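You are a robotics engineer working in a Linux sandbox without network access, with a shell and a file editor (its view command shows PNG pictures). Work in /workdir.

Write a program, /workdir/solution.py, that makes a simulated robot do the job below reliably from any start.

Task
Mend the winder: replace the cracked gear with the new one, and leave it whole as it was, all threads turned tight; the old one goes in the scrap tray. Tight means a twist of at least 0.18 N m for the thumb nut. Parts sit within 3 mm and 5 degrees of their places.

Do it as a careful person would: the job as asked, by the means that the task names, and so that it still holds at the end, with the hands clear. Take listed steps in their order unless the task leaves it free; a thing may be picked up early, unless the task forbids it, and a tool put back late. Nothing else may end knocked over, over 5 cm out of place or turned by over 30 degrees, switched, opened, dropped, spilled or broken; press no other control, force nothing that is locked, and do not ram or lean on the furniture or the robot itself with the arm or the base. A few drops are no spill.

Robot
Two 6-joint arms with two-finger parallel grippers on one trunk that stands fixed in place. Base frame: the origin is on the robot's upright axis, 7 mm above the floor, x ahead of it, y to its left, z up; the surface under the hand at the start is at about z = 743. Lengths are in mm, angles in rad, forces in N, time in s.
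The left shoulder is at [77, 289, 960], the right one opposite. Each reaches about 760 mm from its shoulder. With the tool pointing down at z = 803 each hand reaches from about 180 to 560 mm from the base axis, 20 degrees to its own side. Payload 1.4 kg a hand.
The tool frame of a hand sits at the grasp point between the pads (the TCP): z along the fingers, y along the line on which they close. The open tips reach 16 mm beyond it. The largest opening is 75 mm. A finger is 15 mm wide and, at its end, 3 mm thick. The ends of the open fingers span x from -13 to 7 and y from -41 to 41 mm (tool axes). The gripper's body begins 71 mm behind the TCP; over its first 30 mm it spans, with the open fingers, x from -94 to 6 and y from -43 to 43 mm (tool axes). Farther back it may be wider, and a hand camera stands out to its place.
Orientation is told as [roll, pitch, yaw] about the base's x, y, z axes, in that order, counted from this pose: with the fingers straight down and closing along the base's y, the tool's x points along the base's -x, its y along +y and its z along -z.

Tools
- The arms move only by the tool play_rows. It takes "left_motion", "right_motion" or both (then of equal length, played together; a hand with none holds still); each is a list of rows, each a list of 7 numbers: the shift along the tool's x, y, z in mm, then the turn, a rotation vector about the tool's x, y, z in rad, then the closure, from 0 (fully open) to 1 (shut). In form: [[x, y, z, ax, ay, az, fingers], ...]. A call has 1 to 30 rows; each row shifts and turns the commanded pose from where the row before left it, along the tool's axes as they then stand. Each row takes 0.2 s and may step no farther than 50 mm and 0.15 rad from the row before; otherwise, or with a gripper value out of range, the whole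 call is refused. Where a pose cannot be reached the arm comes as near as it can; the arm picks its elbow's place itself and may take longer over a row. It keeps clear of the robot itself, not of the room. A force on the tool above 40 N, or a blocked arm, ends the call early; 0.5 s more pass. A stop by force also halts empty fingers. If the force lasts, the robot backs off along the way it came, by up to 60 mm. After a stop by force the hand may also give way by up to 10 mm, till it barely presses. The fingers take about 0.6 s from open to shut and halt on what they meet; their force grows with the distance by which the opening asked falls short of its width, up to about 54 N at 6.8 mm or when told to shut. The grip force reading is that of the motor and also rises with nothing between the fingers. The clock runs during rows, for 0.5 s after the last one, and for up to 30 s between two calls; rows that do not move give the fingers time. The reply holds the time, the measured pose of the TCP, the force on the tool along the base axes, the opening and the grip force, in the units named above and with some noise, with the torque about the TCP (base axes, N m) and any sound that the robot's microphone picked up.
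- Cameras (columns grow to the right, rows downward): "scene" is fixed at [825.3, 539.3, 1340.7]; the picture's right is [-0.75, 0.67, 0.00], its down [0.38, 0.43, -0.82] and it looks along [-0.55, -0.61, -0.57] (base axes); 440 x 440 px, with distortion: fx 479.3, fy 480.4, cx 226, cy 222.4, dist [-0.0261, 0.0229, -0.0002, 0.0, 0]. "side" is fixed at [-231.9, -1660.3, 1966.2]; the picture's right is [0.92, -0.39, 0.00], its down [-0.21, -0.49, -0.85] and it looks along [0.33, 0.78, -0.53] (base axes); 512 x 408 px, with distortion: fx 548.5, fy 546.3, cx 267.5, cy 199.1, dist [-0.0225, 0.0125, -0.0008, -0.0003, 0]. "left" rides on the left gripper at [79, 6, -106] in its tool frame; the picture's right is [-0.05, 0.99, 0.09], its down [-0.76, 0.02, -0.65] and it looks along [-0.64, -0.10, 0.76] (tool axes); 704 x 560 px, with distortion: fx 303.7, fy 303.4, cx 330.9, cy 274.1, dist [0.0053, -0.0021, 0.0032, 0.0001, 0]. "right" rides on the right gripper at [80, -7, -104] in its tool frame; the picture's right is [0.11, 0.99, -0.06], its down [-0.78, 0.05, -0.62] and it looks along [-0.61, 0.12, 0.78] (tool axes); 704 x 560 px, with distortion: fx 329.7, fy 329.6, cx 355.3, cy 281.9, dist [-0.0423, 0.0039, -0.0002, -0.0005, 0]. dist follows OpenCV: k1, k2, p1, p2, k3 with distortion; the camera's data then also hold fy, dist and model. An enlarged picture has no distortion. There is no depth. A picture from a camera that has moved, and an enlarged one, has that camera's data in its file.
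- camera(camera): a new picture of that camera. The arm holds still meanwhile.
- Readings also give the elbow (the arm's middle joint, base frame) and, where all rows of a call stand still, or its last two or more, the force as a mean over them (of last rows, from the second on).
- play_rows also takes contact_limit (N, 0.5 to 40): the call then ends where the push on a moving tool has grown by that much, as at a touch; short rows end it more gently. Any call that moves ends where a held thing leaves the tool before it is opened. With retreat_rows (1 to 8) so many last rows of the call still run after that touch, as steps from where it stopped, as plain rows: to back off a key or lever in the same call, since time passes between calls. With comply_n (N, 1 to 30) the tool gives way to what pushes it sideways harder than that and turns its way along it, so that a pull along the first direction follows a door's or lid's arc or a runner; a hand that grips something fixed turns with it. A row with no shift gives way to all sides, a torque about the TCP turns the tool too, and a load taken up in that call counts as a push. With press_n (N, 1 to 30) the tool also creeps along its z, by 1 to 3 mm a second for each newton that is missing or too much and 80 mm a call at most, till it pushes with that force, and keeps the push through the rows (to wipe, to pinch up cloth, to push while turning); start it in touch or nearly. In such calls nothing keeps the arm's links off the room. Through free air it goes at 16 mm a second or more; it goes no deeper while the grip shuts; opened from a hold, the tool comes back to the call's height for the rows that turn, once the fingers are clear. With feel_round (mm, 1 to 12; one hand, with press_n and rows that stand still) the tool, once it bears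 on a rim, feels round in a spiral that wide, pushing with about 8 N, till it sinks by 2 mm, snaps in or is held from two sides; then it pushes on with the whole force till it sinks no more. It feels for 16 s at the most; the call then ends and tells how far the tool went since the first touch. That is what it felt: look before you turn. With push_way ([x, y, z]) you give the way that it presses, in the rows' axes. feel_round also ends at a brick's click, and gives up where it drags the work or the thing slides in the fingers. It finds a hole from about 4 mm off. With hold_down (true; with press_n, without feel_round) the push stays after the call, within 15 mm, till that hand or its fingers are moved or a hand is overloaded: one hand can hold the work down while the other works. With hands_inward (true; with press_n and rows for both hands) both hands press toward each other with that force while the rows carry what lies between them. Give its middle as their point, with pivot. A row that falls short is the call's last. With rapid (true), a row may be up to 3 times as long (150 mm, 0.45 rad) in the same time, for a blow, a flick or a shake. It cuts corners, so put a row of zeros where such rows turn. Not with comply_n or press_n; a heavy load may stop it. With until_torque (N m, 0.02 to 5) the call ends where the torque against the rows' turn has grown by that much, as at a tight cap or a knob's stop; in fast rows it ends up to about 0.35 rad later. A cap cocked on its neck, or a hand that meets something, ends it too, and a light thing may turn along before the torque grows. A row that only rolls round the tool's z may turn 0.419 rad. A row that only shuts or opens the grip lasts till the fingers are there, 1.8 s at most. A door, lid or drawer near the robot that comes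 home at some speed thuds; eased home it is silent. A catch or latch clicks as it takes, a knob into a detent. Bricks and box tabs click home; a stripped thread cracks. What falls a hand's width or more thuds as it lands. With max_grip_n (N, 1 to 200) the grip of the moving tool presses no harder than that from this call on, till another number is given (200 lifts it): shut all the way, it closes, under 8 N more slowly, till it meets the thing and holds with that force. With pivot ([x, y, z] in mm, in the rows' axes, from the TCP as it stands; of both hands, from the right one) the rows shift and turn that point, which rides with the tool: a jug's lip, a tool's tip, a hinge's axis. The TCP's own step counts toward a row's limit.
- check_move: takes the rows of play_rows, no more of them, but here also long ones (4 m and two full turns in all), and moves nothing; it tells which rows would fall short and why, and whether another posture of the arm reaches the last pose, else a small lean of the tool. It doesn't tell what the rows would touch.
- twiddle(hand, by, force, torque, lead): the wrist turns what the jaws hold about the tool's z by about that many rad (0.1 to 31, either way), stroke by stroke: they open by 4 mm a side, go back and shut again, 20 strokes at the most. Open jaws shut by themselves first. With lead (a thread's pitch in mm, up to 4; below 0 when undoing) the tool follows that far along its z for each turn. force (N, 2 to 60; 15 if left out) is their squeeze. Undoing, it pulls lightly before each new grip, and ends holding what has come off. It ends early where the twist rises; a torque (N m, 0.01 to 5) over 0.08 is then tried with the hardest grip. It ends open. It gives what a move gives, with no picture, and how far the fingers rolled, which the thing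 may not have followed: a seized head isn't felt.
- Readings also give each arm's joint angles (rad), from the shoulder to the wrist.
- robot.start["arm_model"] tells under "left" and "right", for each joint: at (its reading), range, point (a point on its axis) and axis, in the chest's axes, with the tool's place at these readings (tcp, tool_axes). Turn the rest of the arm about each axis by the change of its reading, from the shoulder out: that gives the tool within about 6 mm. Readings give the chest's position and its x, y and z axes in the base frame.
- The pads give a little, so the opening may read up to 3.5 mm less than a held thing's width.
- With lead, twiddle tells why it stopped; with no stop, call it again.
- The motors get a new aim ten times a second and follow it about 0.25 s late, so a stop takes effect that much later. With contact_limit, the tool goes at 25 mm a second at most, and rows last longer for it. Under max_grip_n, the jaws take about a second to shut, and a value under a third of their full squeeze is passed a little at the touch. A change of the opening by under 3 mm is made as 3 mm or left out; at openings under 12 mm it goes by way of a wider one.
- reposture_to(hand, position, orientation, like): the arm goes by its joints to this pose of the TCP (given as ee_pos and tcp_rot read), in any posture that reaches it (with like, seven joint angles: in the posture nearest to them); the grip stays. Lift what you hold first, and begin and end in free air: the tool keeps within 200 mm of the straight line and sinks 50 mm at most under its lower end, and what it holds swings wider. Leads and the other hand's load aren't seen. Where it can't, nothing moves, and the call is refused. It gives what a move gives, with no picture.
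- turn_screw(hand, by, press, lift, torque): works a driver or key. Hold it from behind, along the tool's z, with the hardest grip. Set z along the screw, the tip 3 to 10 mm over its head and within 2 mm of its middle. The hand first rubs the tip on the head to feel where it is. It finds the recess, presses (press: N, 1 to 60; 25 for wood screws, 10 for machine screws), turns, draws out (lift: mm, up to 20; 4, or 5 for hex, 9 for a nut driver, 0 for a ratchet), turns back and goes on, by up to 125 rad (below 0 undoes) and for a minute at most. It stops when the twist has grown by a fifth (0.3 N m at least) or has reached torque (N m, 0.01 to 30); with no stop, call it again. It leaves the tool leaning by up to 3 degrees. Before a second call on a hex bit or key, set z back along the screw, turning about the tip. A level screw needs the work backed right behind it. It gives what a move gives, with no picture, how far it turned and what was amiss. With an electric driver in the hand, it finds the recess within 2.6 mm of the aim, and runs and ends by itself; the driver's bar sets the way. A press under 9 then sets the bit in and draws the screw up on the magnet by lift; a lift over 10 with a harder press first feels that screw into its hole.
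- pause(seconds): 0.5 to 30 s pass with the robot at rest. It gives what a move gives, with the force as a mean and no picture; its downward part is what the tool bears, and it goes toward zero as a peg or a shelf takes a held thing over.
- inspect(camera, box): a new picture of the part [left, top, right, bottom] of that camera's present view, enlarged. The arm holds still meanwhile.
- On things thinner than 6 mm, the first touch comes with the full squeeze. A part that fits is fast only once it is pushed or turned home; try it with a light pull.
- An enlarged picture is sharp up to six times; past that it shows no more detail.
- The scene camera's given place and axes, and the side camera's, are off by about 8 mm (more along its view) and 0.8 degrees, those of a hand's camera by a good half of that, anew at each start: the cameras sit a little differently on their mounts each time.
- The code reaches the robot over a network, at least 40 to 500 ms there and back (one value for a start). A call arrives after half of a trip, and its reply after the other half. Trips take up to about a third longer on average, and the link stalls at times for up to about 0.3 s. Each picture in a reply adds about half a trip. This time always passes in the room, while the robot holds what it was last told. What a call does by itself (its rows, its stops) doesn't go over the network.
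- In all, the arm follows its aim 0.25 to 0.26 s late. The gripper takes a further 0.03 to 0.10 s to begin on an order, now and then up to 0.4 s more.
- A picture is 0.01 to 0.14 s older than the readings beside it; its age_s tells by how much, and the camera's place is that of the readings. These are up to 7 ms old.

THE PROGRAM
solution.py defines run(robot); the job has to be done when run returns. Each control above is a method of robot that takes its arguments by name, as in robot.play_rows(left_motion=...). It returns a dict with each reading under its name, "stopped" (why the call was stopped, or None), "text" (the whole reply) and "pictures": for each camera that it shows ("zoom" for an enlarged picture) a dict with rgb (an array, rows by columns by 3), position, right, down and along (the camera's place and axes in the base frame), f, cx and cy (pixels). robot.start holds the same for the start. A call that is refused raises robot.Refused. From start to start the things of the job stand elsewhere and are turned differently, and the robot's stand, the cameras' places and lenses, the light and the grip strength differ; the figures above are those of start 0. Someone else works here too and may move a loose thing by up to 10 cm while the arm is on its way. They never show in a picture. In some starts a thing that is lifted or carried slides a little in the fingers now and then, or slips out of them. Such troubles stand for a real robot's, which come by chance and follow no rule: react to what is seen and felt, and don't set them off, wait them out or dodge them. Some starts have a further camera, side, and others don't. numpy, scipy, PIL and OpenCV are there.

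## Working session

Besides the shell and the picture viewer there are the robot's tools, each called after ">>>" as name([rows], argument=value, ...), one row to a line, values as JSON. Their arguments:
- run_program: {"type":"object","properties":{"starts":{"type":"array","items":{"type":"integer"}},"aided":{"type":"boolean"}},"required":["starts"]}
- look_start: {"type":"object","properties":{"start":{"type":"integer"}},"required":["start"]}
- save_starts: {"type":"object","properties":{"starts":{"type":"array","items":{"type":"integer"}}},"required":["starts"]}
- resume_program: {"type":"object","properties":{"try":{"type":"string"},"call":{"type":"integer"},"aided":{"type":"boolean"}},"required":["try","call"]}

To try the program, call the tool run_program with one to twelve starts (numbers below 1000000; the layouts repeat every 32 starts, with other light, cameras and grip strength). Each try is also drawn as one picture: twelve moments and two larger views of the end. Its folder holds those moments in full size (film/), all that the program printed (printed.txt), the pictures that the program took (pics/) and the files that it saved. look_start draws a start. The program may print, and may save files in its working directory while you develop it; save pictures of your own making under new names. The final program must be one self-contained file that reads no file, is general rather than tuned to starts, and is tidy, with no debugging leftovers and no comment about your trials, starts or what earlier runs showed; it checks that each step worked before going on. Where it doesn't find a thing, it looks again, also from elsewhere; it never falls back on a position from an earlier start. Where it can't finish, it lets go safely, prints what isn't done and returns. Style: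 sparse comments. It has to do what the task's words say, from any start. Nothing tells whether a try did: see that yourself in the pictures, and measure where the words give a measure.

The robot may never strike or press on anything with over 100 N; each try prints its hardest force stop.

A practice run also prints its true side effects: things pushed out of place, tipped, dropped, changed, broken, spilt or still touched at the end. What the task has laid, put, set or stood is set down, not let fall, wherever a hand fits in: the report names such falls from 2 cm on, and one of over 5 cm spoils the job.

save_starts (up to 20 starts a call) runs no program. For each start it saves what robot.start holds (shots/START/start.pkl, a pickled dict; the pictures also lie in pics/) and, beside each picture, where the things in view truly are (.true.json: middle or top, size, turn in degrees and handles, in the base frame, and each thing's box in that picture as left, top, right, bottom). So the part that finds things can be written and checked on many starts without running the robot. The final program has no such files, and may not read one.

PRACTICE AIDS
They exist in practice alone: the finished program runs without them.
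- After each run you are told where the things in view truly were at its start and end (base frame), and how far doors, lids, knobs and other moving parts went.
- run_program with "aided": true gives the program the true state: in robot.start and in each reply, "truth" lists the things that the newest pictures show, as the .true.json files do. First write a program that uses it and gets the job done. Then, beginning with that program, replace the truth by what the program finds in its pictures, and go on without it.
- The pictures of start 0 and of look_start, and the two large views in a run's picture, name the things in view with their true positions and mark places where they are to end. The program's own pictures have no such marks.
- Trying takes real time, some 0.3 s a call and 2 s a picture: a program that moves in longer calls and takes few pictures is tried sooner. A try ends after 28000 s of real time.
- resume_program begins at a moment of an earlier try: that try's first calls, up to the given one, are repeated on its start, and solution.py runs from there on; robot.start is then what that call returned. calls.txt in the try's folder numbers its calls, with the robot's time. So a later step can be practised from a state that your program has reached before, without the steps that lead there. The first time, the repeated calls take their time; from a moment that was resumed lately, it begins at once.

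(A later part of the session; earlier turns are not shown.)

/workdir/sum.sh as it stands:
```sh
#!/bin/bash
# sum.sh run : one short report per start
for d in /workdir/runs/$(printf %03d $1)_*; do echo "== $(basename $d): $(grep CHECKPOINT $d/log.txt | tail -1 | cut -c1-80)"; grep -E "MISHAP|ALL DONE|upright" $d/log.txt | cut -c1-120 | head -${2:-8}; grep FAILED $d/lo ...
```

>>> run_program(starts=[20,52,148,180,289,291,294,295,299,305,307,309], aided=true)

```text
start 20: the program ran to its end; ended at 1639 s after 701 calls; force stops 0; side effects: none; picture: runs/037_start20/film.png
truly, at the start (base frame, mm): wool winder base middle [429.0, 123.0, 802.0], turned -35.0 degrees; large gear middle [406.0, 138.0, 793.0], turned -35.0 degrees; new gear middle [653.0, 41.0, 773.0], turned -48.0 degrees; gear bridge middle [429.0, 123.0, 794.0], turned -35.0 degrees; crank middle [406.0, 138.0, 819.0], turned -35.0 degrees; winding cone middle [473.0, 91.0, 843.0], turned -35.0 degrees; thumb nut middle [345.0, 181.0, 808.0], turned -35.0 degrees; cracked gear middle [475.0, 94.0, 793.0], turned -35.0 degrees; scrap tray top [214.0, 316.0, 761.0], turned -33.0 degrees; scrap tray middle [214.0, 316.0, 771.0], turned -33.0 degrees; leaflet middle [609.0, 300.0, 890.0], turned -34.0 degrees; bobbin middle [441.0, 494.0, 767.0], turned -34.0 degrees; empty bobbin middle [401.0, 521.0, 767.0], turned -34.0 degrees; thread tension dial middle [624.0, 448.0, 1027.0], turned to 41.1 degrees (shut 0.0, open 110.0); empty bobbin middle [361.0, 547.0, 767.0], turned -34.0 degrees; fabric swatch middle [257.0, 533.0, 757.0], its own corners [[174.0, 488.0, 757.0], [251.0, 444.0, 757.0], [336.0, 578.0, 757.0], [259.0, 622.0, 757.0]], 100% lying open
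truly, at the end (base frame, mm): wool winder base middle [428.0, 123.0, 802.0], turned -35.0 degrees; large gear middle [407.0, 139.0, 793.0], turned -35.0 degrees; new gear middle [473.0, 92.0, 793.0], turned -35.0 degrees; gear bridge middle [429.0, 123.0, 794.0], turned -35.0 degrees; crank middle [406.0, 140.0, 819.0], turned -35.0 degrees; winding cone middle [474.0, 91.0, 843.0], turned -35.0 degrees; thumb nut middle [345.0, 182.0, 808.0], turned 63.0 degrees; cracked gear middle [230.0, 318.0, 777.0], turned 57.0 degrees; scrap tray top [214.0, 316.0, 761.0], turned -33.0 degrees; scrap tray middle [214.0, 316.0, 771.0], turned -33.0 degrees; fabric swatch middle [257.0, 533.0, 757.0], its own corners [[174.0, 488.0, 757.0], [251.0, 444.0, 757.0], [336.0, 578.0, 757.0], [259.0, 622.0, 757.0]], 100% lying open; empty bobbin middle [361.0, 547.0, 767.0], turned -34.0 degrees; bobbin tray middle [413.0, 538.0, 763.0], turned -34.0 degrees; fabric swatch middle [149.0, 604.0, 758.0], its own corners [[60.0, 572.0, 758.0], [129.0, 517.0, 759.0], [234.0, 637.0, 758.0], [166.0, 691.0, 758.0]], 100% lying open; tailor chalk middle [240.0, 684.0, 760.0], turned -2.0 degrees; leaflet middle [609.0, 300.0, 890.0], turned -34.0 degrees
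truly, parts that move: thread tension dial turns from 0 (shut) to 110 (open) degrees: 41.1 at the start, 41.1 to 41.1 on the way, 41.1 at the end; needle position dial turns from 0 (shut) to 48 (open) degrees: 24 at the start, 24 to 24 on the way, 24 at the end; carrying handle turns from 0 (shut) to 90 (open) degrees: -0 at the start, -0 to -0 on the way, -0 at the end

start 52: the program ran to its end; ended at 1530 s after 675 calls; force stops 0; side effects: none; picture: runs/037_start52/film.png
truly, at the start (base frame, mm): wool winder base middle [429.0, 123.0, 797.0], turned -35.0 degrees; large gear middle [406.0, 138.0, 788.0], turned -35.0 degrees; new gear middle [653.0, 41.0, 768.0], turned -48.0 degrees; gear bridge middle [429.0, 123.0, 789.0], turned -35.0 degrees; crank middle [406.0, 138.0, 814.0], turned -35.0 degrees; winding cone middle [473.0, 91.0, 838.0], turned -35.0 degrees; thumb nut middle [345.0, 181.0, 803.0], turned -35.0 degrees; cracked gear middle [475.0, 94.0, 788.0], turned -35.0 degrees; scrap tray top [214.0, 316.0, 756.0], turned -33.0 degrees; scrap tray middle [214.0, 316.0, 766.0], turned -33.0 degrees; fabric swatch middle [257.0, 533.0, 752.0], its own corners [[174.0, 488.0, 752.0], [251.0, 444.0, 752.0], [336.0, 578.0, 752.0], [259.0, 622.0, 752.0]], 100% lying open; bobbin middle [441.0, 494.0, 762.0], turned -34.0 degrees; leaflet middle [609.0, 300.0, 885.0], turned -34.0 degrees; empty bobbin middle [401.0, 521.0, 762.0], turned -34.0 degrees; empty bobbin middle [361.0, 547.0, 762.0], turned -34.0 degrees; bobbin tray middle [413.0, 538.0, 758.0], turned -34.0 degrees
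truly, at the end (base frame, mm): wool winder base middle [428.0, 123.0, 797.0], turned -35.0 degrees; large gear middle [406.0, 139.0, 788.0], turned -36.0 degrees; new gear middle [473.0, 92.0, 788.0], turned -36.0 degrees; gear bridge middle [428.0, 123.0, 789.0], turned -35.0 degrees; crank middle [406.0, 138.0, 814.0], turned -36.0 degrees; winding cone middle [474.0, 92.0, 838.0], turned -36.0 degrees; thumb nut middle [345.0, 182.0, 803.0], turned 95.0 degrees; cracked gear middle [228.0, 321.0, 772.0], turned 57.0 degrees; scrap tray top [214.0, 317.0, 756.0], turned -33.0 degrees; scrap tray middle [214.0, 317.0, 766.0], turned -33.0 degrees; fabric swatch middle [257.0, 533.0, 752.0], its own corners [[174.0, 488.0, 752.0], [251.0, 444.0, 752.0], [336.0, 578.0, 752.0], [259.0, 622.0, 752.0]], 100% lying open; empty bobbin middle [361.0, 547.0, 762.0], turned -34.0 degrees; bobbin tray middle [413.0, 538.0, 758.0], turned -34.0 degrees; fabric swatch middle [149.0, 604.0, 753.0], its own corners [[60.0, 572.0, 753.0], [129.0, 517.0, 754.0], [234.0, 637.0, 753.0], [166.0, 691.0, 753.0]], 100% lying open; tailor chalk middle [240.0, 684.0, 755.0], turned -2.0 degrees; leaflet middle [609.0, 300.0, 885.0], turned -34.0 degrees
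truly, parts that move: stitch length dial turns from 0 (shut) to 200 (open) degrees: 100 at the start, 100 to 100 on the way, 100 at the end; stitch selector dial turns from 0 (shut) to 180 (open) degrees: 60 at the start, 60 to 60 on the way, 60 at the end; needle position dial turns from 0 (shut) to 48 (open) degrees: 24 at the start, 24 to 24 on the way, 24 at the end; thread tension dial turns from 0 (shut) to 110 (open) degrees: 41.1 at the start, 41.1 to 41.1 on the way, 41.1 at the end; stitch width dial turns from 0 (shut) to 88 (open) degrees: 0 at the start, 0 to 0 on the way, 0 at the end; bobbin cover slides from 0 (shut) to 32 (open) mm: 0 at the start, 0 to 0 on the way, 0 at the end

start 148: the program ran to its end; ended at 1693 s after 709 calls; force stops 0; side effects: none; picture: runs/037_start148/film.png
truly, at the start (base frame, mm): wool winder base middle [429.0, 123.0, 794.0], turned -35.0 degrees; large gear middle [406.0, 138.0, 785.0], turned -35.0 degrees; new gear middle [653.0, 41.0, 765.0], turned -48.0 degrees; gear bridge middle [429.0, 123.0, 785.0], turned -35.0 degrees; crank middle [406.0, 138.0, 810.0], turned -35.0 degrees; winding cone middle [473.0, 91.0, 834.0], turned -35.0 degrees; thumb nut middle [345.0, 181.0, 799.0], turned -35.0 degrees; cracked gear middle [475.0, 94.0, 785.0], turned -35.0 degrees; scrap tray top [214.0, 316.0, 752.0], turned -33.0 degrees; scrap tray middle [214.0, 316.0, 762.0], turned -33.0 degrees; leaflet middle [609.0, 300.0, 881.0], turned -34.0 degrees; thread take-up lever middle [577.0, 459.0, 1020.0], slid to 0.0 (shut 0.0, open 34.0); bobbin middle [441.0, 494.0, 758.0], turned -34.0 degrees; empty bobbin middle [401.0, 521.0, 758.0], turned -34.0 degrees; thread tension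 dial middle [624.0, 448.0, 1018.0], turned to 41.1 degrees (shut 0.0, open 110.0); fabric swatch middle [257.0, 533.0, 749.0], its own corners [[174.0, 488.0, 749.0], [251.0, 444.0, 749.0], [336.0, 578.0, 749.0], [259.0, 622.0, 749.0]], 100% lying open
truly, at the end (base frame, mm): wool winder base middle [428.0, 124.0, 794.0], turned -35.0 degrees; large gear middle [406.0, 139.0, 785.0], turned -34.0 degrees; new gear middle [473.0, 92.0, 785.0], turned -39.0 degrees; gear bridge middle [428.0, 124.0, 785.0], turned -36.0 degrees; crank middle [405.0, 139.0, 810.0], turned -34.0 degrees; winding cone middle [473.0, 92.0, 834.0], turned -39.0 degrees; thumb nut middle [345.0, 183.0, 799.0], turned 138.0 degrees; cracked gear middle [233.0, 318.0, 769.0], turned 57.0 degrees; scrap tray top [214.0, 316.0, 752.0], turned -33.0 degrees; scrap tray middle [214.0, 316.0, 762.0], turned -33.0 degrees; fabric swatch middle [257.0, 533.0, 749.0], its own corners [[174.0, 488.0, 749.0], [251.0, 444.0, 749.0], [336.0, 578.0, 749.0], [259.0, 622.0, 749.0]], 100% lying open; empty bobbin middle [361.0, 547.0, 758.0], turned -34.0 degrees; empty bobbin middle [401.0, 521.0, 758.0], turned -34.0 degrees; bobbin tray middle [413.0, 538.0, 754.0], turned -34.0 degrees; bobbin middle [384.0, 583.0, 758.0], turned -34.0 degrees; bobbin middle [425.0, 556.0, 758.0], turned -34.0 degrees
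truly, parts that move: thread take-up lever slides from 0 (shut) to 34 (open) mm: 0 at the start, 0 to 0 on the way, 0 at the end; thread tension dial turns from 0 (shut) to 110 (open) degrees: 41.1 at the start, 41.1 to 41.1 on the way, 41.1 at the end; needle position dial turns from 0 (shut) to 48 (open) degrees: 24 at the start, 24 to 24 on the way, 24 at the end; stitch length dial turns from 0 (shut) to 200 (open) degrees: 100 at the start, 100 to 100 on the way, 100 at the end; stitch width dial turns from 0 (shut) to 88 (open) degrees: 0 at the start, 0 to 0 on the way, 0 at the end

start 180: the program ran to its end; ended at 1773 s after 698 calls; force stops 0; side effects: none; picture: runs/037_start180/film.png
truly, at the start (base frame, mm): wool winder base middle [429.0, 122.0, 800.0], turned -35.0 degrees; large gear middle [406.0, 138.0, 791.0], turned -35.0 degrees; new gear middle [653.0, 41.0, 771.0], turned -48.0 degrees; gear bridge middle [429.0, 122.0, 791.0], turned -35.0 degrees; crank middle [406.0, 138.0, 816.0], turned -35.0 degrees; winding cone middle [473.0, 91.0, 840.0], turned -35.0 degrees; thumb nut middle [345.0, 181.0, 805.0], turned -35.0 degrees; cracked gear middle [475.0, 93.0, 791.0], turned -35.0 degrees; scrap tray top [214.0, 316.0, 758.0], turned -33.0 degrees; scrap tray middle [214.0, 316.0, 768.0], turned -33.0 degrees; fabric swatch middle [257.0, 533.0, 755.0], its own corners [[174.0, 488.0, 755.0], [251.0, 443.0, 755.0], [336.0, 578.0, 755.0], [259.0, 622.0, 755.0]], 100% lying open; thread take-up lever middle [577.0, 459.0, 1026.0], slid to 0.0 (shut 0.0, open 34.0); empty bobbin middle [402.0, 521.0, 764.0], turned -34.0 degrees; bobbin middle [441.0, 494.0, 764.0], turned -34.0 degrees; empty bobbin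 middle [362.0, 547.0, 764.0], turned -34.0 degrees; leaflet middle [609.0, 300.0, 887.0], turned -34.0 degrees
truly, at the end (base frame, mm): wool winder base middle [428.0, 123.0, 800.0], turned -36.0 degrees; large gear middle [407.0, 139.0, 791.0], turned -35.0 degrees; new gear middle [473.0, 91.0, 791.0], turned -36.0 degrees; gear bridge middle [428.0, 124.0, 791.0], turned -36.0 degrees; crank middle [407.0, 139.0, 816.0], turned -35.0 degrees; winding cone middle [474.0, 91.0, 840.0], turned -36.0 degrees; thumb nut middle [345.0, 182.0, 805.0], turned 70.0 degrees; cracked gear middle [230.0, 319.0, 775.0], turned 57.0 degrees; scrap tray top [214.0, 316.0, 758.0], turned -33.0 degrees; scrap tray middle [214.0, 316.0, 768.0], turned -33.0 degrees; fabric swatch middle [257.0, 533.0, 755.0], its own corners [[174.0, 488.0, 755.0], [251.0, 443.0, 755.0], [336.0, 578.0, 755.0], [259.0, 622.0, 755.0]], 100% lying open; empty bobbin middle [362.0, 547.0, 764.0], turned -34.0 degrees; empty bobbin middle [402.0, 521.0, 764.0], turned -34.0 degrees; bobbin middle [441.0, 494.0, 764.0], turned -34.0 degrees; bobbin tray middle [413.0, 538.0, 760.0], turned -34.0 degrees; bobbin middle [384.0, 582.0, 764.0], turned -34.0 degrees
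truly, parts that move: thread take-up lever slides from 0 (shut) to 34 (open) mm: 0 at the start, 0 to 0 on the way, 0 at the end; reverse lever slides from 0 (shut) to 20 (open) mm: -0 at the start, -0 to -0 on the way, -0 at the end; thread tension dial turns from 0 (shut) to 110 (open) degrees: 41.1 at the start, 41.1 to 41.1 on the way, 41.1 at the end; needle position dial turns from 0 (shut) to 48 (open) degrees: 24 at the start, 24 to 24 on the way, 24 at the end; stitch length dial turns from 0 (shut) to 200 (open) degrees: 100 at the start, 100 to 100 on the way, 100 at the end; stitch selector dial turns from 0 (shut) to 180 (open) degrees: 60 at the start, 60 to 60 on the way, 60 at the end; stitch width dial turns from 0 (shut) to 88 (open) degrees: 0 at the start, 0 to 0 on the way, 0 at the end

start 289: the program ran to its end; ended at 1318 s after 591 calls; force stops 0; side effects: none; picture: runs/037_start289/film.png
truly, at the start (base frame, mm): wool winder base middle [452.0, -223.0, 793.0], turned -68.0 degrees; large gear middle [442.0, -198.0, 784.0], turned -68.0 degrees; new gear middle [547.0, -363.0, 764.0], turned -84.0 degrees; gear bridge middle [452.0, -223.0, 784.0], turned -68.0 degrees; crank middle [441.0, -198.0, 809.0], turned -68.0 degrees; winding cone middle [473.0, -274.0, 833.0], turned -68.0 degrees; thumb nut middle [413.0, -129.0, 798.0], turned -68.0 degrees; cracked gear middle [476.0, -273.0, 784.0], turned -68.0 degrees; scrap tray top [306.0, 84.0, 751.0], turned -57.0 degrees; scrap tray middle [306.0, 84.0, 761.0], turned -57.0 degrees; fabric swatch middle [372.0, 271.0, 748.0], its own corners [[279.0, 259.0, 748.0], [333.0, 190.0, 748.0], [462.0, 283.0, 748.0], [408.0, 352.0, 748.0]], 100% lying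 open; empty bobbin middle [502.0, 205.0, 757.0], turned -55.0 degrees; bobbin middle [529.0, 166.0, 757.0], turned -55.0 degrees; empty bobbin middle [474.0, 245.0, 757.0], turned -55.0 degrees; leaflet middle [612.0, -77.0, 880.0], turned -55.0 degrees; bobbin tray middle [519.0, 217.0, 753.0], turned -55.0 degrees
truly, at the end (base frame, mm): wool winder base middle [451.0, -223.0, 793.0], turned -68.0 degrees; large gear middle [441.0, -198.0, 784.0], turned -68.0 degrees; new gear middle [472.0, -274.0, 784.0], turned -68.0 degrees; gear bridge middle [451.0, -223.0, 784.0], turned -68.0 degrees; crank middle [441.0, -198.0, 810.0], turned -68.0 degrees; winding cone middle [472.0, -274.0, 833.0], turned -68.0 degrees; thumb nut middle [413.0, -128.0, 798.0], turned -23.0 degrees; scrap tray top [306.0, 84.0, 751.0], turned -57.0 degrees; fabric swatch middle [298.0, 377.0, 749.0], its own corners [[204.0, 380.0, 748.0], [248.0, 303.0, 750.0], [389.0, 375.0, 748.0], [346.0, 452.0, 748.0]], 100% lying open; fabric swatch middle [372.0, 271.0, 748.0], its own corners [[279.0, 259.0, 748.0], [333.0, 190.0, 748.0], [462.0, 283.0, 748.0], [408.0, 352.0, 748.0]], 100% lying open; tailor chalk middle [288.0, 520.0, 751.0], turned -44.0 degrees; tailor chalk middle [421.0, 439.0, 751.0], turned 7.0 degrees; ruler middle [261.0, 573.0, 749.0], turned 35.0 degrees; thimble middle [506.0, 354.0, 758.0], turned -26.0 degrees; empty bobbin middle [474.0, 245.0, 757.0], turned -55.0 degrees; thread spool middle [417.0, 578.0, 760.0], turned -57.0 degrees
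truly, parts that move: bobbin cover slides from 0 (shut) to 32 (open) mm: 0 at the start, 0 to 0 on the way, 0 at the end

start 291: the program ran to its end; ended at 1380 s after 598 calls; force stops 0; side effects: none; picture: runs/037_start291/film.png
truly, at the start (base frame, mm): wool winder base middle [489.0, 44.0, 802.0], turned -72.0 degrees; large gear middle [481.0, 70.0, 793.0], turned -72.0 degrees; new gear middle [593.0, -201.0, 773.0], turned -94.0 degrees; gear bridge middle [489.0, 44.0, 794.0], turned -72.0 degrees; crank middle [480.0, 70.0, 819.0], turned -72.0 degrees; winding cone middle [506.0, -8.0, 843.0], turned -72.0 degrees; thumb nut middle [457.0, 141.0, 808.0], turned -72.0 degrees; cracked gear middle [509.0, -7.0, 793.0], turned -72.0 degrees; scrap tray top [475.0, 315.0, 761.0], turned -53.0 degrees; scrap tray middle [475.0, 315.0, 771.0], turned -53.0 degrees
truly, at the end (base frame, mm): wool winder base middle [489.0, 45.0, 802.0], turned -72.0 degrees; large gear middle [480.0, 70.0, 793.0], turned -71.0 degrees; new gear middle [506.0, -7.0, 793.0], turned -71.0 degrees; gear bridge middle [489.0, 45.0, 794.0], turned -72.0 degrees; crank middle [480.0, 70.0, 819.0], turned -71.0 degrees; winding cone middle [506.0, -7.0, 843.0], turned -72.0 degrees; thumb nut middle [457.0, 142.0, 808.0], turned 81.0 degrees; cracked gear middle [479.0, 316.0, 777.0], turned -53.0 degrees; scrap tray top [475.0, 315.0, 761.0], turned -53.0 degrees; scrap tray middle [475.0, 315.0, 771.0], turned -53.0 degrees; fabric swatch middle [653.0, 437.0, 757.0], its own corners [[562.0, 463.0, 757.0], [586.0, 377.0, 757.0], [741.0, 413.0, 757.0], [717.0, 498.0, 757.0]], 100% lying open; fabric swatch middle [626.0, 563.0, 758.0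], its own corners [[541.0, 603.0, 758.0], [551.0, 515.0, 759.0], [709.0, 526.0, 758.0], [700.0, 613.0, 758.0]], 100% lying open
truly, parts that move: reverse lever slides from 0 (shut) to 20 (open) mm: -0 at the start, -0 to -0 on the way, -0 at the end; thread tension dial turns from 0 (shut) to 110 (open) degrees: 41.1 at the start, 41.1 to 41.1 on the way, 41.1 at the end; needle position dial turns from 0 (shut) to 48 (open) degrees: 24 at the start, 24 to 24 on the way, 24 at the end; stitch length dial turns from 0 (shut) to 200 (open) degrees: 100 at the start, 100 to 100 on the way, 100 at the end; stitch selector dial turns from 0 (shut) to 180 (open) degrees: 60 at the start, 60 to 60 on the way, 60 at the end; stitch width dial turns from 0 (shut) to 88 (open) degrees: 0 at the start, 0 to 0 on the way, 0 at the end

start 294: the program ran to its end; ended at 1533 s after 648 calls; force stops 0; side effects: none; picture: runs/037_start294/film.png
truly, at the start (base frame, mm): wool winder base middle [471.0, 57.0, 800.0], turned -42.0 degrees; large gear middle [451.0, 75.0, 791.0], turned -42.0 degrees; new gear middle [610.0, -103.0, 771.0], turned -35.0 degrees; gear bridge middle [471.0, 57.0, 791.0], turned -42.0 degrees; crank middle [451.0, 75.0, 816.0], turned -42.0 degrees; winding cone middle [512.0, 21.0, 840.0], turned -42.0 degrees; thumb nut middle [395.0, 125.0, 805.0], turned -42.0 degrees; cracked gear middle [514.0, 23.0, 791.0], turned -42.0 degrees; scrap tray top [320.0, 217.0, 758.0], turned -34.0 degrees; scrap tray middle [320.0, 217.0, 768.0], turned -34.0 degrees; fabric swatch middle [336.0, 451.0, 755.0], its own corners [[248.0, 418.0, 755.0], [317.0, 363.0, 755.0], [421.0, 484.0, 755.0], [351.0, 539.0, 755.0]],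 100% lying open; leaflet middle [651.0, 169.0, 887.0], turned -42.0 degrees; bobbin middle [513.0, 386.0, 764.0], turned -42.0 degrees; empty bobbin middle [477.0, 418.0, 764.0], turned -42.0 degrees; empty bobbin middle [441.0, 450.0, 764.0], turned -42.0 degrees; bobbin tray middle [492.0, 433.0, 760.0], turned -42.0 degrees
truly, at the end (base frame, mm): wool winder base middle [471.0, 58.0, 800.0], turned -42.0 degrees; large gear middle [451.0, 77.0, 791.0], turned -42.0 degrees; new gear middle [512.0, 22.0, 791.0], turned -39.0 degrees; gear bridge middle [471.0, 59.0, 791.0], turned -42.0 degrees; crank middle [451.0, 77.0, 816.0], turned -42.0 degrees; winding cone middle [511.0, 22.0, 840.0], turned -39.0 degrees; thumb nut middle [395.0, 126.0, 805.0], turned 23.0 degrees; cracked gear middle [322.0, 222.0, 775.0], turned -79.0 degrees; scrap tray top [320.0, 217.0, 758.0], turned -34.0 degrees; fabric swatch middle [336.0, 451.0, 755.0], its own corners [[248.0, 418.0, 755.0], [317.0, 363.0, 755.0], [421.0, 484.0, 755.0], [351.0, 539.0, 755.0]], 100% lying open; fabric swatch middle [239.0, 537.0, 756.0], its own corners [[147.0, 518.0, 755.0], [207.0, 453.0, 756.0], [328.0, 557.0, 755.0], [268.0, 621.0, 755.0]], 100% lying open; scrap tray middle [320.0, 217.0, 768.0], turned -34.0 degrees; empty bobbin middle [441.0, 450.0, 764.0], turned -42.0 degrees; thimble middle [412.0, 516.0, 765.0], turned -30.0 degrees; empty bobbin middle [477.0, 418.0, 764.0], turned -42.0 degrees; bobbin middle [469.0, 482.0, 764.0], turned -42.0 degrees
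truly, parts that move: needle bar slides from 0 (shut) to 26 (open) mm: 0 at the start, 0 to 0 on the way, 0 at the end; stitch length dial turns from 0 (shut) to 200 (open) degrees: 100 at the start, 100 to 100 on the way, 100 at the end

start 295: the program ran to its end; ended at 1510 s after 677 calls; force stops 0; side effects: none; picture: runs/037_start295/film.png
truly, at the start (base frame, mm): wool winder base middle [440.0, -82.0, 803.0], turned -39.0 degrees; large gear middle [419.0, -66.0, 794.0], turned -39.0 degrees; new gear middle [633.0, -223.0, 774.0], turned -94.0 degrees; gear bridge middle [440.0, -82.0, 795.0], turned -39.0 degrees; crank middle [419.0, -66.0, 820.0], turned -39.0 degrees; winding cone middle [483.0, -117.0, 844.0], turned -39.0 degrees; thumb nut middle [361.0, -19.0, 809.0], turned -39.0 degrees; cracked gear middle [485.0, -114.0, 794.0], turned -39.0 degrees; scrap tray top [279.0, 155.0, 762.0], turned -40.0 degrees; scrap tray middle [279.0, 155.0, 772.0], turned -40.0 degrees; fabric swatch middle [375.0, 345.0, 758.0], its own corners [[283.0, 325.0, 758.0], [345.0, 261.0, 758.0], [464.0, 367.0, 758.0], [403.0, 430.0, 758.0]], 100% lying open; leaflet middle [648.0, 23.0, 891.0], turned -50.0 degrees; bobbin middle [541.0, 257.0, 768.0], turned -50.0 degrees; empty bobbin middle [511.0, 293.0, 768.0], turned -50.0 degrees; empty bobbin middle [480.0, 330.0, 768.0], turned -50.0 degrees; bobbin tray middle [527.0, 306.0, 764.0], turned -50.0 degrees
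truly, at the end (base frame, mm): wool winder base middle [440.0, -81.0, 803.0], turned -39.0 degrees; large gear middle [419.0, -64.0, 794.0], turned -39.0 degrees; new gear middle [483.0, -116.0, 794.0], turned -39.0 degrees; gear bridge middle [440.0, -81.0, 795.0], turned -39.0 degrees; crank middle [419.0, -64.0, 820.0], turned -38.0 degrees; winding cone middle [483.0, -115.0, 844.0], turned -39.0 degrees; thumb nut middle [361.0, -17.0, 809.0], turned 108.0 degrees; cracked gear middle [280.0, 157.0, 778.0], turned 5.0 degrees; scrap tray top [279.0, 155.0, 762.0], turned -40.0 degrees; fabric swatch middle [291.0, 444.0, 759.0], its own corners [[198.0, 438.0, 759.0], [248.0, 366.0, 760.0], [382.0, 452.0, 759.0], [332.0, 523.0, 758.0]], 100% lying open; fabric swatch middle [375.0, 345.0, 758.0], its own corners [[283.0, 325.0, 758.0], [345.0, 261.0, 758.0], [464.0, 367.0, 758.0], [403.0, 430.0, 758.0]], 100% lying open; tailor chalk middle [351.0, 578.0, 761.0], turned 27.0 degrees; empty bobbin middle [480.0, 330.0, 768.0], turned -50.0 degrees; tailor chalk middle [420.0, 550.0, 761.0], turned -30.0 degrees; scrap tray middle [279.0, 155.0, 772.0], turned -40.0 degrees; ruler middle [229.0, 615.0, 759.0], turned 34.0 degrees
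truly, parts that move: thread tension dial turns from 0 (shut) to 110 (open) degrees: 41.1 at the start, 41.1 to 41.1 on the way, 41.1 at the end; needle bar slides from 0 (shut) to 26 (open) mm: 0 at the start, 0 to 0 on the way, 0 at the end

start 299: the program ran to its end; ended at 1357 s after 598 calls; force stops 0; side effects: none; picture: runs/037_start299/film.png
truly, at the start (base frame, mm): wool winder base middle [442.0, 30.0, 795.0], turned -88.0 degrees; large gear middle [441.0, 57.0, 786.0], turned -88.0 degrees; new gear middle [543.0, -225.0, 766.0], turned -98.0 degrees; gear bridge middle [442.0, 30.0, 786.0], turned -88.0 degrees; crank middle [440.0, 57.0, 811.0], turned -88.0 degrees; winding cone middle [444.0, -24.0, 835.0], turned -88.0 degrees; thumb nut middle [438.0, 132.0, 800.0], turned -88.0 degrees; cracked gear middle [447.0, -24.0, 786.0], turned -88.0 degrees; scrap tray top [513.0, 292.0, 753.0], turned -100.0 degrees; scrap tray middle [513.0, 292.0, 763.0], turned -100.0 degrees; fabric swatch middle [658.0, 399.0, 750.0], its own corners [[572.0, 436.0, 749.0], [584.0, 349.0, 749.0], [742.0, 364.0, 750.0], [730.0, 451.0, 749.0]], 100% lying open; pen cap middle [656.0, -406.0, 756.0], turned -8.0 degrees
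truly, at the end (base frame, mm): wool winder base middle [441.0, 31.0, 795.0], turned -88.0 degrees; large gear middle [440.0, 58.0, 786.0], turned -88.0 degrees; new gear middle [444.0, -24.0, 786.0], turned -87.0 degrees; gear bridge middle [441.0, 31.0, 786.0], turned -88.0 degrees; crank middle [440.0, 57.0, 811.0], turned -88.0 degrees; winding cone middle [443.0, -24.0, 835.0], turned -87.0 degrees; thumb nut middle [437.0, 133.0, 800.0], turned 69.0 degrees; cracked gear middle [517.0, 291.0, 770.0], turned -55.0 degrees; scrap tray top [513.0, 292.0, 753.0], turned -100.0 degrees; scrap tray middle [513.0, 292.0, 763.0], turned -100.0 degrees; pen cap middle [656.0, -406.0, 756.0], turned -8.0 degrees; felt pen middle [664.0, -346.0, 755.0], turned -8.0 degrees; fabric swatch middle [658.0, 399.0, 750.0], its own corners [[572.0, 436.0, 749.0], [584.0, 349.0, 749.0], [742.0, 364.0, 750.0], [730.0, 451.0, 749.0]], 100% lying open
truly, parts that move: stitch length dial turns from 0 (shut) to 200 (open) degrees: 100 at the start, 100 to 100 on the way, 100 at the end; needle position dial turns from 0 (shut) to 48 (open) degrees: 24 at the start, 24 to 24 on the way, 24 at the end; stitch width dial turns from 0 (shut) to 88 (open) degrees: 0 at the start, 0 to 0 on the way, 0 at the end; thread tension dial turns from 0 (shut) to 110 (open) degrees: 41.1 at the start, 41.1 to 41.1 on the way, 41.1 at the end; handwheel turns from 0 (shut) to 360 (open) degrees: -0 at the start, -0 to -0 on the way, -0 at the end; sewing pedal turns from 0 (shut) to 12 (open) degrees: -0 at the start, -0 to -0 on the way, -0 at the end; thread take-up lever slides from 0 (shut) to 34 (open) mm: 0 at the start, 0 to 0 on the way, 0 at the end

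start 305: the program ran to its end; ended at 1468 s after 610 calls; force stops 0; side effects: none; picture: runs/037_start305/film.png
truly, at the start (base frame, mm): wool winder base middle [442.0, -159.0, 791.0], turned -79.0 degrees; large gear middle [437.0, -132.0, 782.0], turned -79.0 degrees; new gear middle [498.0, -346.0, 762.0], turned -39.0 degrees; gear bridge middle [442.0, -159.0, 783.0], turned -79.0 degrees; crank middle [437.0, -132.0, 808.0], turned -79.0 degrees; winding cone middle [453.0, -212.0, 832.0], turned -79.0 degrees; thumb nut middle [422.0, -59.0, 797.0], turned -79.0 degrees; cracked gear middle [456.0, -212.0, 782.0], turned -79.0 degrees; scrap tray top [393.0, 134.0, 750.0], turned -68.0 degrees; scrap tray middle [393.0, 134.0, 760.0], turned -68.0 degrees; leaflet middle [633.0, -141.0, 879.0], turned -78.0 degrees; fabric swatch middle [542.0, 272.0, 746.0], its own corners [[451.0, 297.0, 746.0], [475.0, 212.0, 746.0], [630.0, 249.0, 746.0], [606.0, 334.0, 746.0]], 100% lying open; pen cap middle [570.0, -479.0, 753.0], turned -57.0 degrees; stitch length dial middle [761.0, -242.0, 980.0], turned to 100.0 degrees (shut 0.0, open 200.0); needle position dial middle [765.0, -130.0, 1016.0], turned to 24.0 degrees (shut 0.0, open 48.0)
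truly, at the end (base frame, mm): wool winder base middle [441.0, -159.0, 791.0], turned -78.0 degrees; large gear middle [436.0, -132.0, 782.0], turned -78.0 degrees; new gear middle [453.0, -212.0, 782.0], turned -78.0 degrees; gear bridge middle [441.0, -159.0, 783.0], turned -78.0 degrees; crank middle [436.0, -132.0, 808.0], turned -78.0 degrees; winding cone middle [453.0, -213.0, 832.0], turned -78.0 degrees; thumb nut middle [420.0, -59.0, 797.0], turned 141.0 degrees; cracked gear middle [396.0, 134.0, 766.0], turned -23.0 degrees; scrap tray top [393.0, 134.0, 750.0], turned -68.0 degrees; fabric swatch middle [514.0, 398.0, 747.0], its own corners [[428.0, 437.0, 747.0], [439.0, 349.0, 748.0], [597.0, 362.0, 747.0], [587.0, 449.0, 747.0]], 100% lying open; scrap tray middle [393.0, 134.0, 760.0], turned -68.0 degrees; fabric swatch middle [542.0, 272.0, 746.0], its own corners [[451.0, 297.0, 746.0], [475.0, 212.0, 746.0], [630.0, 249.0, 746.0], [606.0, 334.0, 746.0]], 100% lying open; pen cap middle [570.0, -479.0, 753.0], turned -57.0 degrees; ruler middle [546.0, 601.0, 747.0], turned 13.0 degrees; felt pen middle [622.0, -445.0, 752.0], turned -57.0 degrees; tailor chalk middle [671.0, 431.0, 749.0], turned -5.0 degrees
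truly, parts that move: stitch length dial turns from 0 (shut) to 200 (open) degrees: 100 at the start, 100 to 100 on the way, 100 at the end; needle position dial turns from 0 (shut) to 48 (open) degrees: 24 at the start, 24 to 24 on the way, 24 at the end; bobbin cover slides from 0 (shut) to 32 (open) mm: 0 at the start, 0 to 0 on the way, 0 at the end; thread take-up lever slides from 0 (shut) to 34 (open) mm: 0 at the start, 0 to 0 on the way, 0 at the end; stitch selector dial turns from 0 (shut) to 180 (open) degrees: 60 at the start, 60 to 60 on the way, 60 at the end; thread tension dial turns from 0 (shut) to 110 (open) degrees: 41.1 at the start, 41.1 to 41.1 on the way, 41.1 at the end; sewing pedal turns from 0 (shut) to 12 (open) degrees: -0 at the start, -0 to -0 on the way, -0 at the end

start 307: the program ran to its end; ended at 1583 s after 627 calls; force stops 0; side effects: none; picture: runs/037_start307/film.png
truly, at the start (base frame, mm): wool winder base middle [473.0, -168.0, 797.0], turned -54.0 degrees; large gear middle [457.0, -146.0, 788.0], turned -54.0 degrees; new gear middle [614.0, -309.0, 768.0], turned -43.0 degrees; gear bridge middle [473.0, -168.0, 788.0], turned -54.0 degrees; crank middle [457.0, -146.0, 813.0], turned -54.0 degrees; winding cone middle [505.0, -212.0, 837.0], turned -54.0 degrees; thumb nut middle [413.0, -85.0, 802.0], turned -54.0 degrees; cracked gear middle [507.0, -210.0, 788.0], turned -54.0 degrees; scrap tray top [301.0, 84.0, 755.0], turned -45.0 degrees; scrap tray middle [301.0, 84.0, 765.0], turned -45.0 degrees; fabric swatch middle [391.0, 279.0, 752.0], its own corners [[298.0, 265.0, 752.0], [355.0, 197.0, 752.0], [481.0, 295.0, 752.0], [424.0, 362.0, 752.0]], 100% lying open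; empty bobbin middle [523.0, 218.0, 761.0], turned -54.0 degrees; bobbin middle [551.0, 180.0, 761.0], turned -54.0 degrees; empty bobbin middle [494.0, 257.0, 761.0], turned -54.0 degrees; leaflet middle [642.0, -60.0, 884.0], turned -54.0 degrees; bobbin tray middle [540.0, 231.0, 757.0], turned -54.0 degrees
truly, at the end (base frame, mm): wool winder base middle [472.0, -167.0, 797.0], turned -54.0 degrees; large gear middle [456.0, -145.0, 788.0], turned -54.0 degrees; new gear middle [504.0, -212.0, 788.0], turned -54.0 degrees; gear bridge middle [472.0, -168.0, 788.0], turned -54.0 degrees; crank middle [456.0, -145.0, 813.0], turned -54.0 degrees; winding cone middle [505.0, -212.0, 837.0], turned -54.0 degrees; thumb nut middle [412.0, -84.0, 802.0], turned 96.0 degrees; cracked gear middle [303.0, 87.0, 772.0], turned 1.0 degrees; scrap tray top [301.0, 84.0, 755.0], turned -45.0 degrees; fabric swatch middle [313.0, 383.0, 753.0], its own corners [[220.0, 383.0, 752.0], [265.0, 308.0, 753.0], [404.0, 385.0, 752.0], [359.0, 459.0, 752.0]], 100% lying open; tailor chalk middle [412.0, 436.0, 755.0], turned 37.0 degrees; fabric swatch middle [391.0, 279.0, 752.0], its own corners [[298.0, 265.0, 752.0], [355.0, 197.0, 752.0], [481.0, 295.0, 752.0], [424.0, 362.0, 752.0]], 100% lying open; ruler middle [264.0, 540.0, 753.0], turned 45.0 degrees; tailor chalk middle [418.0, 526.0, 755.0], turned -37.0 degrees; thimble middle [488.0, 413.0, 762.0], turned -86.0 degrees; empty bobbin middle [494.0, 257.0, 761.0], turned -54.0 degrees
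truly, parts that move: bobbin cover slides from 0 (shut) to 32 (open) mm: 0 at the start, 0 to 0 on the way, 0 at the end

start 309: the program ran to its end; ended at 1324 s after 591 calls; force stops 0; side effects: none; picture: runs/037_start309/film.png
truly, at the start (base frame, mm): wool winder base middle [437.0, -20.0, 805.0], turned -45.0 degrees; large gear middle [418.0, -1.0, 796.0], turned -45.0 degrees; new gear middle [574.0, -112.0, 776.0], turned -70.0 degrees; gear bridge middle [437.0, -20.0, 797.0], turned -45.0 degrees; crank middle [417.0, -1.0, 822.0], turned -45.0 degrees; winding cone middle [476.0, -58.0, 846.0], turned -45.0 degrees; thumb nut middle [364.0, 52.0, 811.0], turned -45.0 degrees; cracked gear middle [478.0, -56.0, 796.0], turned -45.0 degrees; scrap tray top [268.0, 277.0, 764.0], turned -53.0 degrees; scrap tray middle [268.0, 277.0, 774.0], turned -53.0 degrees; leaflet middle [588.0, 156.0, 892.0], turned -47.0 degrees; thread tension dial middle [636.0, 297.0, 1030.0], turned to 41.1 degrees (shut 0.0, open 110.0); bobbin middle [468.0, 384.0, 770.0], turned -47.0 degrees; bobbin cover middle [598.0, 311.0, 831.0], slid to 0.0 (shut 0.0, open 32.0); empty bobbin middle [436.0, 418.0, 770.0], turned -47.0 degrees; bobbin middle [608.0, 320.0, 824.0], turned -47.0 degrees
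truly, at the end (base frame, mm): wool winder base middle [437.0, -20.0, 805.0], turned -45.0 degrees; large gear middle [418.0, -1.0, 796.0], turned -45.0 degrees; new gear middle [476.0, -59.0, 796.0], turned -45.0 degrees; gear bridge middle [436.0, -20.0, 797.0], turned -45.0 degrees; crank middle [417.0, -1.0, 822.0], turned -45.0 degrees; winding cone middle [475.0, -59.0, 846.0], turned -45.0 degrees; thumb nut middle [365.0, 52.0, 811.0], turned 36.0 degrees; cracked gear middle [269.0, 277.0, 780.0], turned -8.0 degrees; scrap tray top [268.0, 277.0, 764.0], turned -53.0 degrees; fabric swatch middle [297.0, 463.0, 760.0], its own corners [[207.0, 438.0, 760.0], [272.0, 378.0, 760.0], [385.0, 489.0, 760.0], [320.0, 550.0, 760.0]], 100% lying open; scrap tray middle [268.0, 277.0, 774.0], turned -53.0 degrees; empty bobbin middle [403.0, 453.0, 770.0], turned -47.0 degrees; empty bobbin middle [436.0, 418.0, 770.0], turned -47.0 degrees; bobbin middle [433.0, 483.0, 770.0], turned -47.0 degrees; bobbin tray middle [451.0, 433.0, 766.0], turned -47.0 degrees; bobbin middle [468.0, 384.0, 770.0], turned -47.0 degrees
truly, parts that move: thread tension dial turns from 0 (shut) to 110 (open) degrees: 41.1 at the start, 41.1 to 41.1 on the way, 41.1 at the end; bobbin cover slides from 0 (shut) to 32 (open) mm: 0 at the start, 0 to 0 on the way, 0 at the end; reverse lever slides from 0 (shut) to 20 (open) mm: -0 at the start, -0 to -0 on the way, -0 at the end; needle position dial turns from 0 (shut) to 48 (open) degrees: 24 at the start, 24 to 24 on the way, 24 at the end; stitch selector dial turns from 0 (shut) to 180 (open) degrees: 60 at the start, 60 to 60 on the way, 60 at the end
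```

```bash
cd /workdir; ./sum.sh 37 2>&1 | cut -c1-170 | head -70
```

```text
== 037_start148: [709] CHECKPOINT take the hands clear 1967 1692.8
[332] MISHAP the new gear isn't seen
[709] ALL DONE
== 037_start180: [698] CHECKPOINT take the hands clear 2062 1773.3
[698] ALL DONE
== 037_start20: [701] CHECKPOINT take the hands clear 1952 1639.4
[69] MISHAP the new gear isn't quite where it was
[343] MISHAP the new gear isn't quite where it was
[701] ALL DONE
== 037_start289: [591] CHECKPOINT take the hands clear 1669 1318.3
[591] ALL DONE
== 037_start291: [598] CHECKPOINT take the hands clear 1655 1379.6
[598] ALL DONE
== 037_start294: [648] CHECKPOINT take the hands clear 1833 1532.4
[585] MISHAP the cone slid in the fingers
[648] ALL DONE
== 037_start295: [677] CHECKPOINT take the hands clear 1807 1510.3
[677] ALL DONE
== 037_start299: [598] CHECKPOINT take the hands clear 1668 1356.7
[282] MISHAP the new gear isn't seen
[598] ALL DONE
== 037_start305: [610] CHECKPOINT take the hands clear 1779 1467.7
[610] ALL DONE
== 037_start307: [627] CHECKPOINT take the hands clear 1838 1582.5
[627] ALL DONE
== 037_start309: [591] CHECKPOINT take the hands clear 1680 1324.1
[591] ALL DONE
== 037_start52: [675] CHECKPOINT take the hands clear 1828 1530.3
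[389] MISHAP the bridge slipped from the fingers
[675] ALL DONE
```

```bash
cd /workdir && for s in 148 294; do echo == $s; awk '/CHECKPOINT put back the crank/{f=1} f' runs/037_start$s/log.txt | grep -v -E 'LEARN|TEXT' | cut -c1-210 | head -32; done
```

```text
== 148
[648] CHECKPOINT put back the crank 1832 1565.1
[653] LOOK left winder True W 0.76 [-0.5 0.2 0.4 -0.1 -0.1 -0.3] [0. 0. 0.] y0.0 t0.0 TRUE [428 124 748] y-35 t0
[654] square [0.75 0.21 0.25 0.31 0.32 0.23 0.27]
[658] LOOK right cone True M 0.78 [4.2 0.8 0.4 0.1 0. -0.7] [314.9 -31.4 0.4] y-21.9 t0.0 TRUE [311 -35 0] y-23 t0
[661] LOOK right cone True M 0.76 [1.6 -1. -0.8 -0. -0.1 -0.9] [313.9 -34.3 -0.8] y-22.0 t0.2 TRUE [311 -35 0] y-23 t0
[661] reach miss [-4.4 4.43 54.38 0.21 0.57 1.07]
[664] LOOK right cone True M 0.74 [-1.4 2.4 0.6 -0. 0.3 3.5] [311.3 -33.1 -0.2] y-18.6 t0.2 TRUE [311 -35 0] y-23 t0
[664] reach miss [-0.61 -2.62 -5.32 -0.16 0.38 -3.8 ]
[667] LOOK right cone True M 0.72 [0.3 -1. 0.7 -0.1 0.2 -0.5] [312.2 -33.8 0.5] y-19.0 t0.5 TRUE [311 -35 0] y-23 t0
[667] reach miss [-2.57 -0.14 -4.14 -0.21 0.1 0.38]
[670] LOOK right cone True M 0.61 [0.1 0.6 -1.3 0.1 -0.2 3.9] [312. -33.3 -0.8] y-15.1 t0.2 TRUE [311 -35 0] y-23 t0
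[670] reach miss [-0.81 -0.16 1.12 -0.08 0.16 -3.69]
[672] lift 0 [-1.29 -1.61 1.97 -0.05 0.22 -0. ]
[673] LOOK right cone True M 0.57 [0.4 -0.5 -0.2 0.1 -0.2 -0.4] [312.8 -31. 15. ] y-15.4 t0.2 TRUE [312 -34 15] y-22 t0
[675] LOOK right cone True W 0.72 [1.3 -1.6 -1.4 -0.1 0.1 -0.2] M 0.58 [0. -0. -0. -0. 0. 0.1] [54.4 0.6 59.6] y-0.1 t0.4 TRUE [54 -1 60] y-7 t0
[678] LOOK right cone True W 0.74 [1.1 -0.3 0.1 0. 0. -0.2] M 0.58 [0. -0. -0. -0.1 -0. -0.3] [56.4 3.1 61.3] y-0.6 t0.7 TRUE [56 2 61] y-7 t1
[678] line up [2.93 1.79 5.32 0.66 0. -0.52] [7. 33. 18. 26. 21. 15.] [3. -7. 5. -4. -10. 6.]
[681] LOOK right cone True W 0.72 [-1.3 1.1 0. -0. 0. 0.2] M 0.59 [0. 0. 0. 0.1 -0. -0.5] [53.3 1.4 59.9] y-0.2 t0.5 TRUE [53 -1 60] y-6 t1
[681] line up [-0.65 2.12 3.9 0.44 -0.3 -0.24] [9. 34. 19. 27. 20. 13.] [2. -3. 2. 2. -10. 6.]
[684] LOOK right cone True W 0.71 [0.9 -1.1 -0.1 -0. -0. -0.2] M 0.63 [-0.1 -0.1 0. -0.1 0.1 0. ] [55.4 -0.6 54.9] y-0.1 t0.2 TRUE [55 -2 55] y-6 t0
[684] line up [-0.02 -0.71 -1.1 -0.11 0.12 -0. ] [5. 33. 21. 26. 23. 15.] [5. -3. -2. 3. -11. 5.]
[687] LOOK right cone True W 0.70 [0.4 -0.4 0.3 0.1 -0. 0.1] M 0.60 [0. -0. -0. -0. 0. -0.9] [54.8 1.1 49.8] y-0.6 t0.1 TRUE [54 -1 50] y-6 t0
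[687] START ON cone [0.42 1.02 7.77 0.07 -0.04 1.91] [1.5 -0.3 2. ]
[689] LOOK right cone True W 0.73 [-0.2 -0.5 -0. 0.1 -0.1 -0. ] M 0.64 [-0.1 -0. 0. -0.1 0.1 -1.6] [56. 0.8 41.7] y-4.1 t0.3 TRUE [56 0 42] y-8 t0
[689] push home 0 0 [1.28 0.12 -0.29 0. 0.28 -1.58] [0.2 0. 0.4]
[690] turn 0.11 True [0.73 -0.22 0.33] 0.105 [-0.12 0.13 -0.02] [0.6 1.2 0.5]
[691] LOOK right cone True W 0.72 [-0.5 0.9 -0.2 -0.1 -0. -0. ] M 0.63 [0. -0. -0. -0. -0. -1.3] [54.9 1.3 41.8] y0.7 t0.7 TRUE [55 0 42] y-2 t1
[692] turn -0.04 True [-0.66 0.46 0.13] -0.042 [0.01 0.02 -0.01] [-0.8 -1.4 -1.1]
[693] LOOK right cone True W 0.72 [1. -0.7 -0.2 0.1 -0. 0. ] M 0.64 [-0.1 -0. -0. -0. 0.1 0.1] [55.1 1. 41.8] y-1.6 t0.6 TRUE [55 0 42] y-4 t0
[697] LOOK right cone True W 0.72 [0.7 -0.6 -0.3 -0.1 0.1 -0.1] M 0.72 [0.8 0.8 -0.3 0.1 0.1 -0.6] [55.2 1.1 41.7] y-3.7 t0.1 TRUE [55 0 42] y-4 t0
[697] FITTED cone [0.79 0.85 -0.25 0.05 0.08 -0.61]
[697] CHECKPOINT put back the cone 1943 1664.1
== 294
[555] CHECKPOINT put back the crank 1626 1336.8
[558] LOOK left winder True W 0.74 [1.5 2.8 0.2 0.2 -0.1 0.3] [0. 0. 0.] y0.0 t0.0 TRUE [471 58 754] y-42 t0
[559] square [0.8 0.25 0.23 0.35 0.32 0.22 0.25]
[563] LOOK right cone True M 0.83 [0.6 1.1 -1. -0. 0. -0.9] [333.6 -51.1 0.3] y-14.4 t0.3 TRUE [334 -49 0] y-14 t0
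[566] LOOK right cone True M 0.72 [1.2 -1.3 0.2 -0. -0.1 -1.1] [335.7 -52.5 1.5] y-14.6 t0.4 TRUE [334 -49 0] y-14 t0
[566] reach miss [1.84 2.64 55.91 -0.02 -0.05 1.19]
[569] LOOK right cone True M 0.72 [-0.9 2.1 0.7 -0.2 0.2 2.3] [333.6 -51.5 2.2] y-12.3 t0.5 TRUE [334 -49 0] y-14 t0
[569] reach miss [2.53 -2.02 -3.47 0.22 0.05 -2.22]
[572] LOOK right cone True M 0.61 [0.1 0.6 -0.3 0.1 -0.1 0.9] [333.3 -51. 1.9] y-11.4 t0.5 TRUE [334 -49 0] y-14 t0
[572] reach miss [2.49 -0.27 0.83 0.29 -0.07 -0.88]
[575] LOOK right cone True M 0.63 [0.8 -1.7 -0.3 0.1 -0.1 0.2] [335. -51.9 1.5] y-11.2 t0.4 TRUE [334 -49 0] y-14 t0
[575] reach miss [1.53 1.19 3.31 -0.08 -0.26 -0.37]
[578] LOOK right cone True M 0.64 [-0.9 1.7 0.5 -0.3 0.3 0.4] [333.2 -51.1 2.1] y-10.9 t0.6 TRUE [334 -49 0] y-14 t0
[578] reach miss [0.54 -1.08 -0.73 0.41 -0.17 -0.46]
[580] lift 0 [-1.81 -0.36 -0.66 -0.11 0.62 -0.12]
[581] LOOK right cone True M 0.40 [0.3 -1.3 0.1 -0.5 0.9 -0.6] [336. -50.3 20.6] y-11.4 t0.9 TRUE [335 -48 18] y-14 t0
[583] LOOK right cone False W 0.49 [1. -1.4 -0.8 0. 0.2 0.7] M 0.10 [0.9 4. 0.3 1.4 1.2 7.8] [57.6 13. 85.4] y2.3 t4.1 TRUE [53 5 51] y39 t6
[584] LOOK right cone False W 0.53 [-0.6 -0.1 0.2 0.1 -0.2 0.2] M 0.06 [1.8 4.2 0.1 1.4 1. 6.6] [57.3 12.7 85.6] y2.3 t4.1 TRUE [53 5 51] y39 t6
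[585] IN HAND 0.5941852299061628 [-5.86 0.59 -31.03 2.63 1.12 2.42]
[585] MISHAP the cone slid in the fingers
[588] LOOK right cone True M 0.58 [-0.1 -0.1 0.1 0. -0.1 -0.7] [163.9 -86.6 23.7] y-1.0 t0.8 TRUE [162 -87 21] y34 t0
[590] set down [0.12 -0.13 2.21 0.21 -0.62 0.3 ]
[591] LOOK right cone True M 0.61 [-0.1 -0.1 -0.1 -0.1 0.1 -0.4] [164.5 -88.2 2. ] y-0.1 t0.5 TRUE [165 -90 0] y36 t0
[595] LOOK right cone True M 0.50 [0.2 -1. 0.1 -0.1 -0.2 3.8] [165.3 -88.9 1.8] y3.7 t0.2 TRUE [165 -90 0] y36 t0
[596] square [0.12 0.17 0.79 0.81 0.83 0.84 0.83 0.62 0.02 0.05 0.06 0.03 0. 0. 0. 0. 0. 0. 0. 0.01 0.02 0.02 0.05 0.11 0.12]
[599] LOOK left winder True W 0.74 [-0. -0.8 0.1 0.2 -0.1 -0.1] [0. 0. 0.] y0.0 t0.0 TRUE [471 58 754] y-42 t0
[600] square [0.8 0.22 0.21 0.36 0.33 0.22 0.27]
[603] LOOK right cone True M 0.81 [0. -1.5 -1.8 -0.2 -0.1 -0.6] [166.3 -90. 0. ] y35.3 t0.4 TRUE [165 -90 0] y36 t0
[606] LOOK right cone True M 0.80 [0.1 -1.1 -1.2 -0.2 -0.2 -0.4] [166.1 -89.7 0.6] y35.5 t0.5 TRUE [165 -90 0] y36 t0
[606] reach miss [-1.22 1.22 50.7 0.01 0.37 0.58]
[609] LOOK right cone True M 0.77 [-1.1 2. -0.4 -0.1 0.1 -0.7] [164. -88.8 0.2] y34.8 t0.6 TRUE [165 -90 0] y36 t0
[609] reach miss [1.95 -2.53 1.06 0.32 -0.63 0.65]
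```

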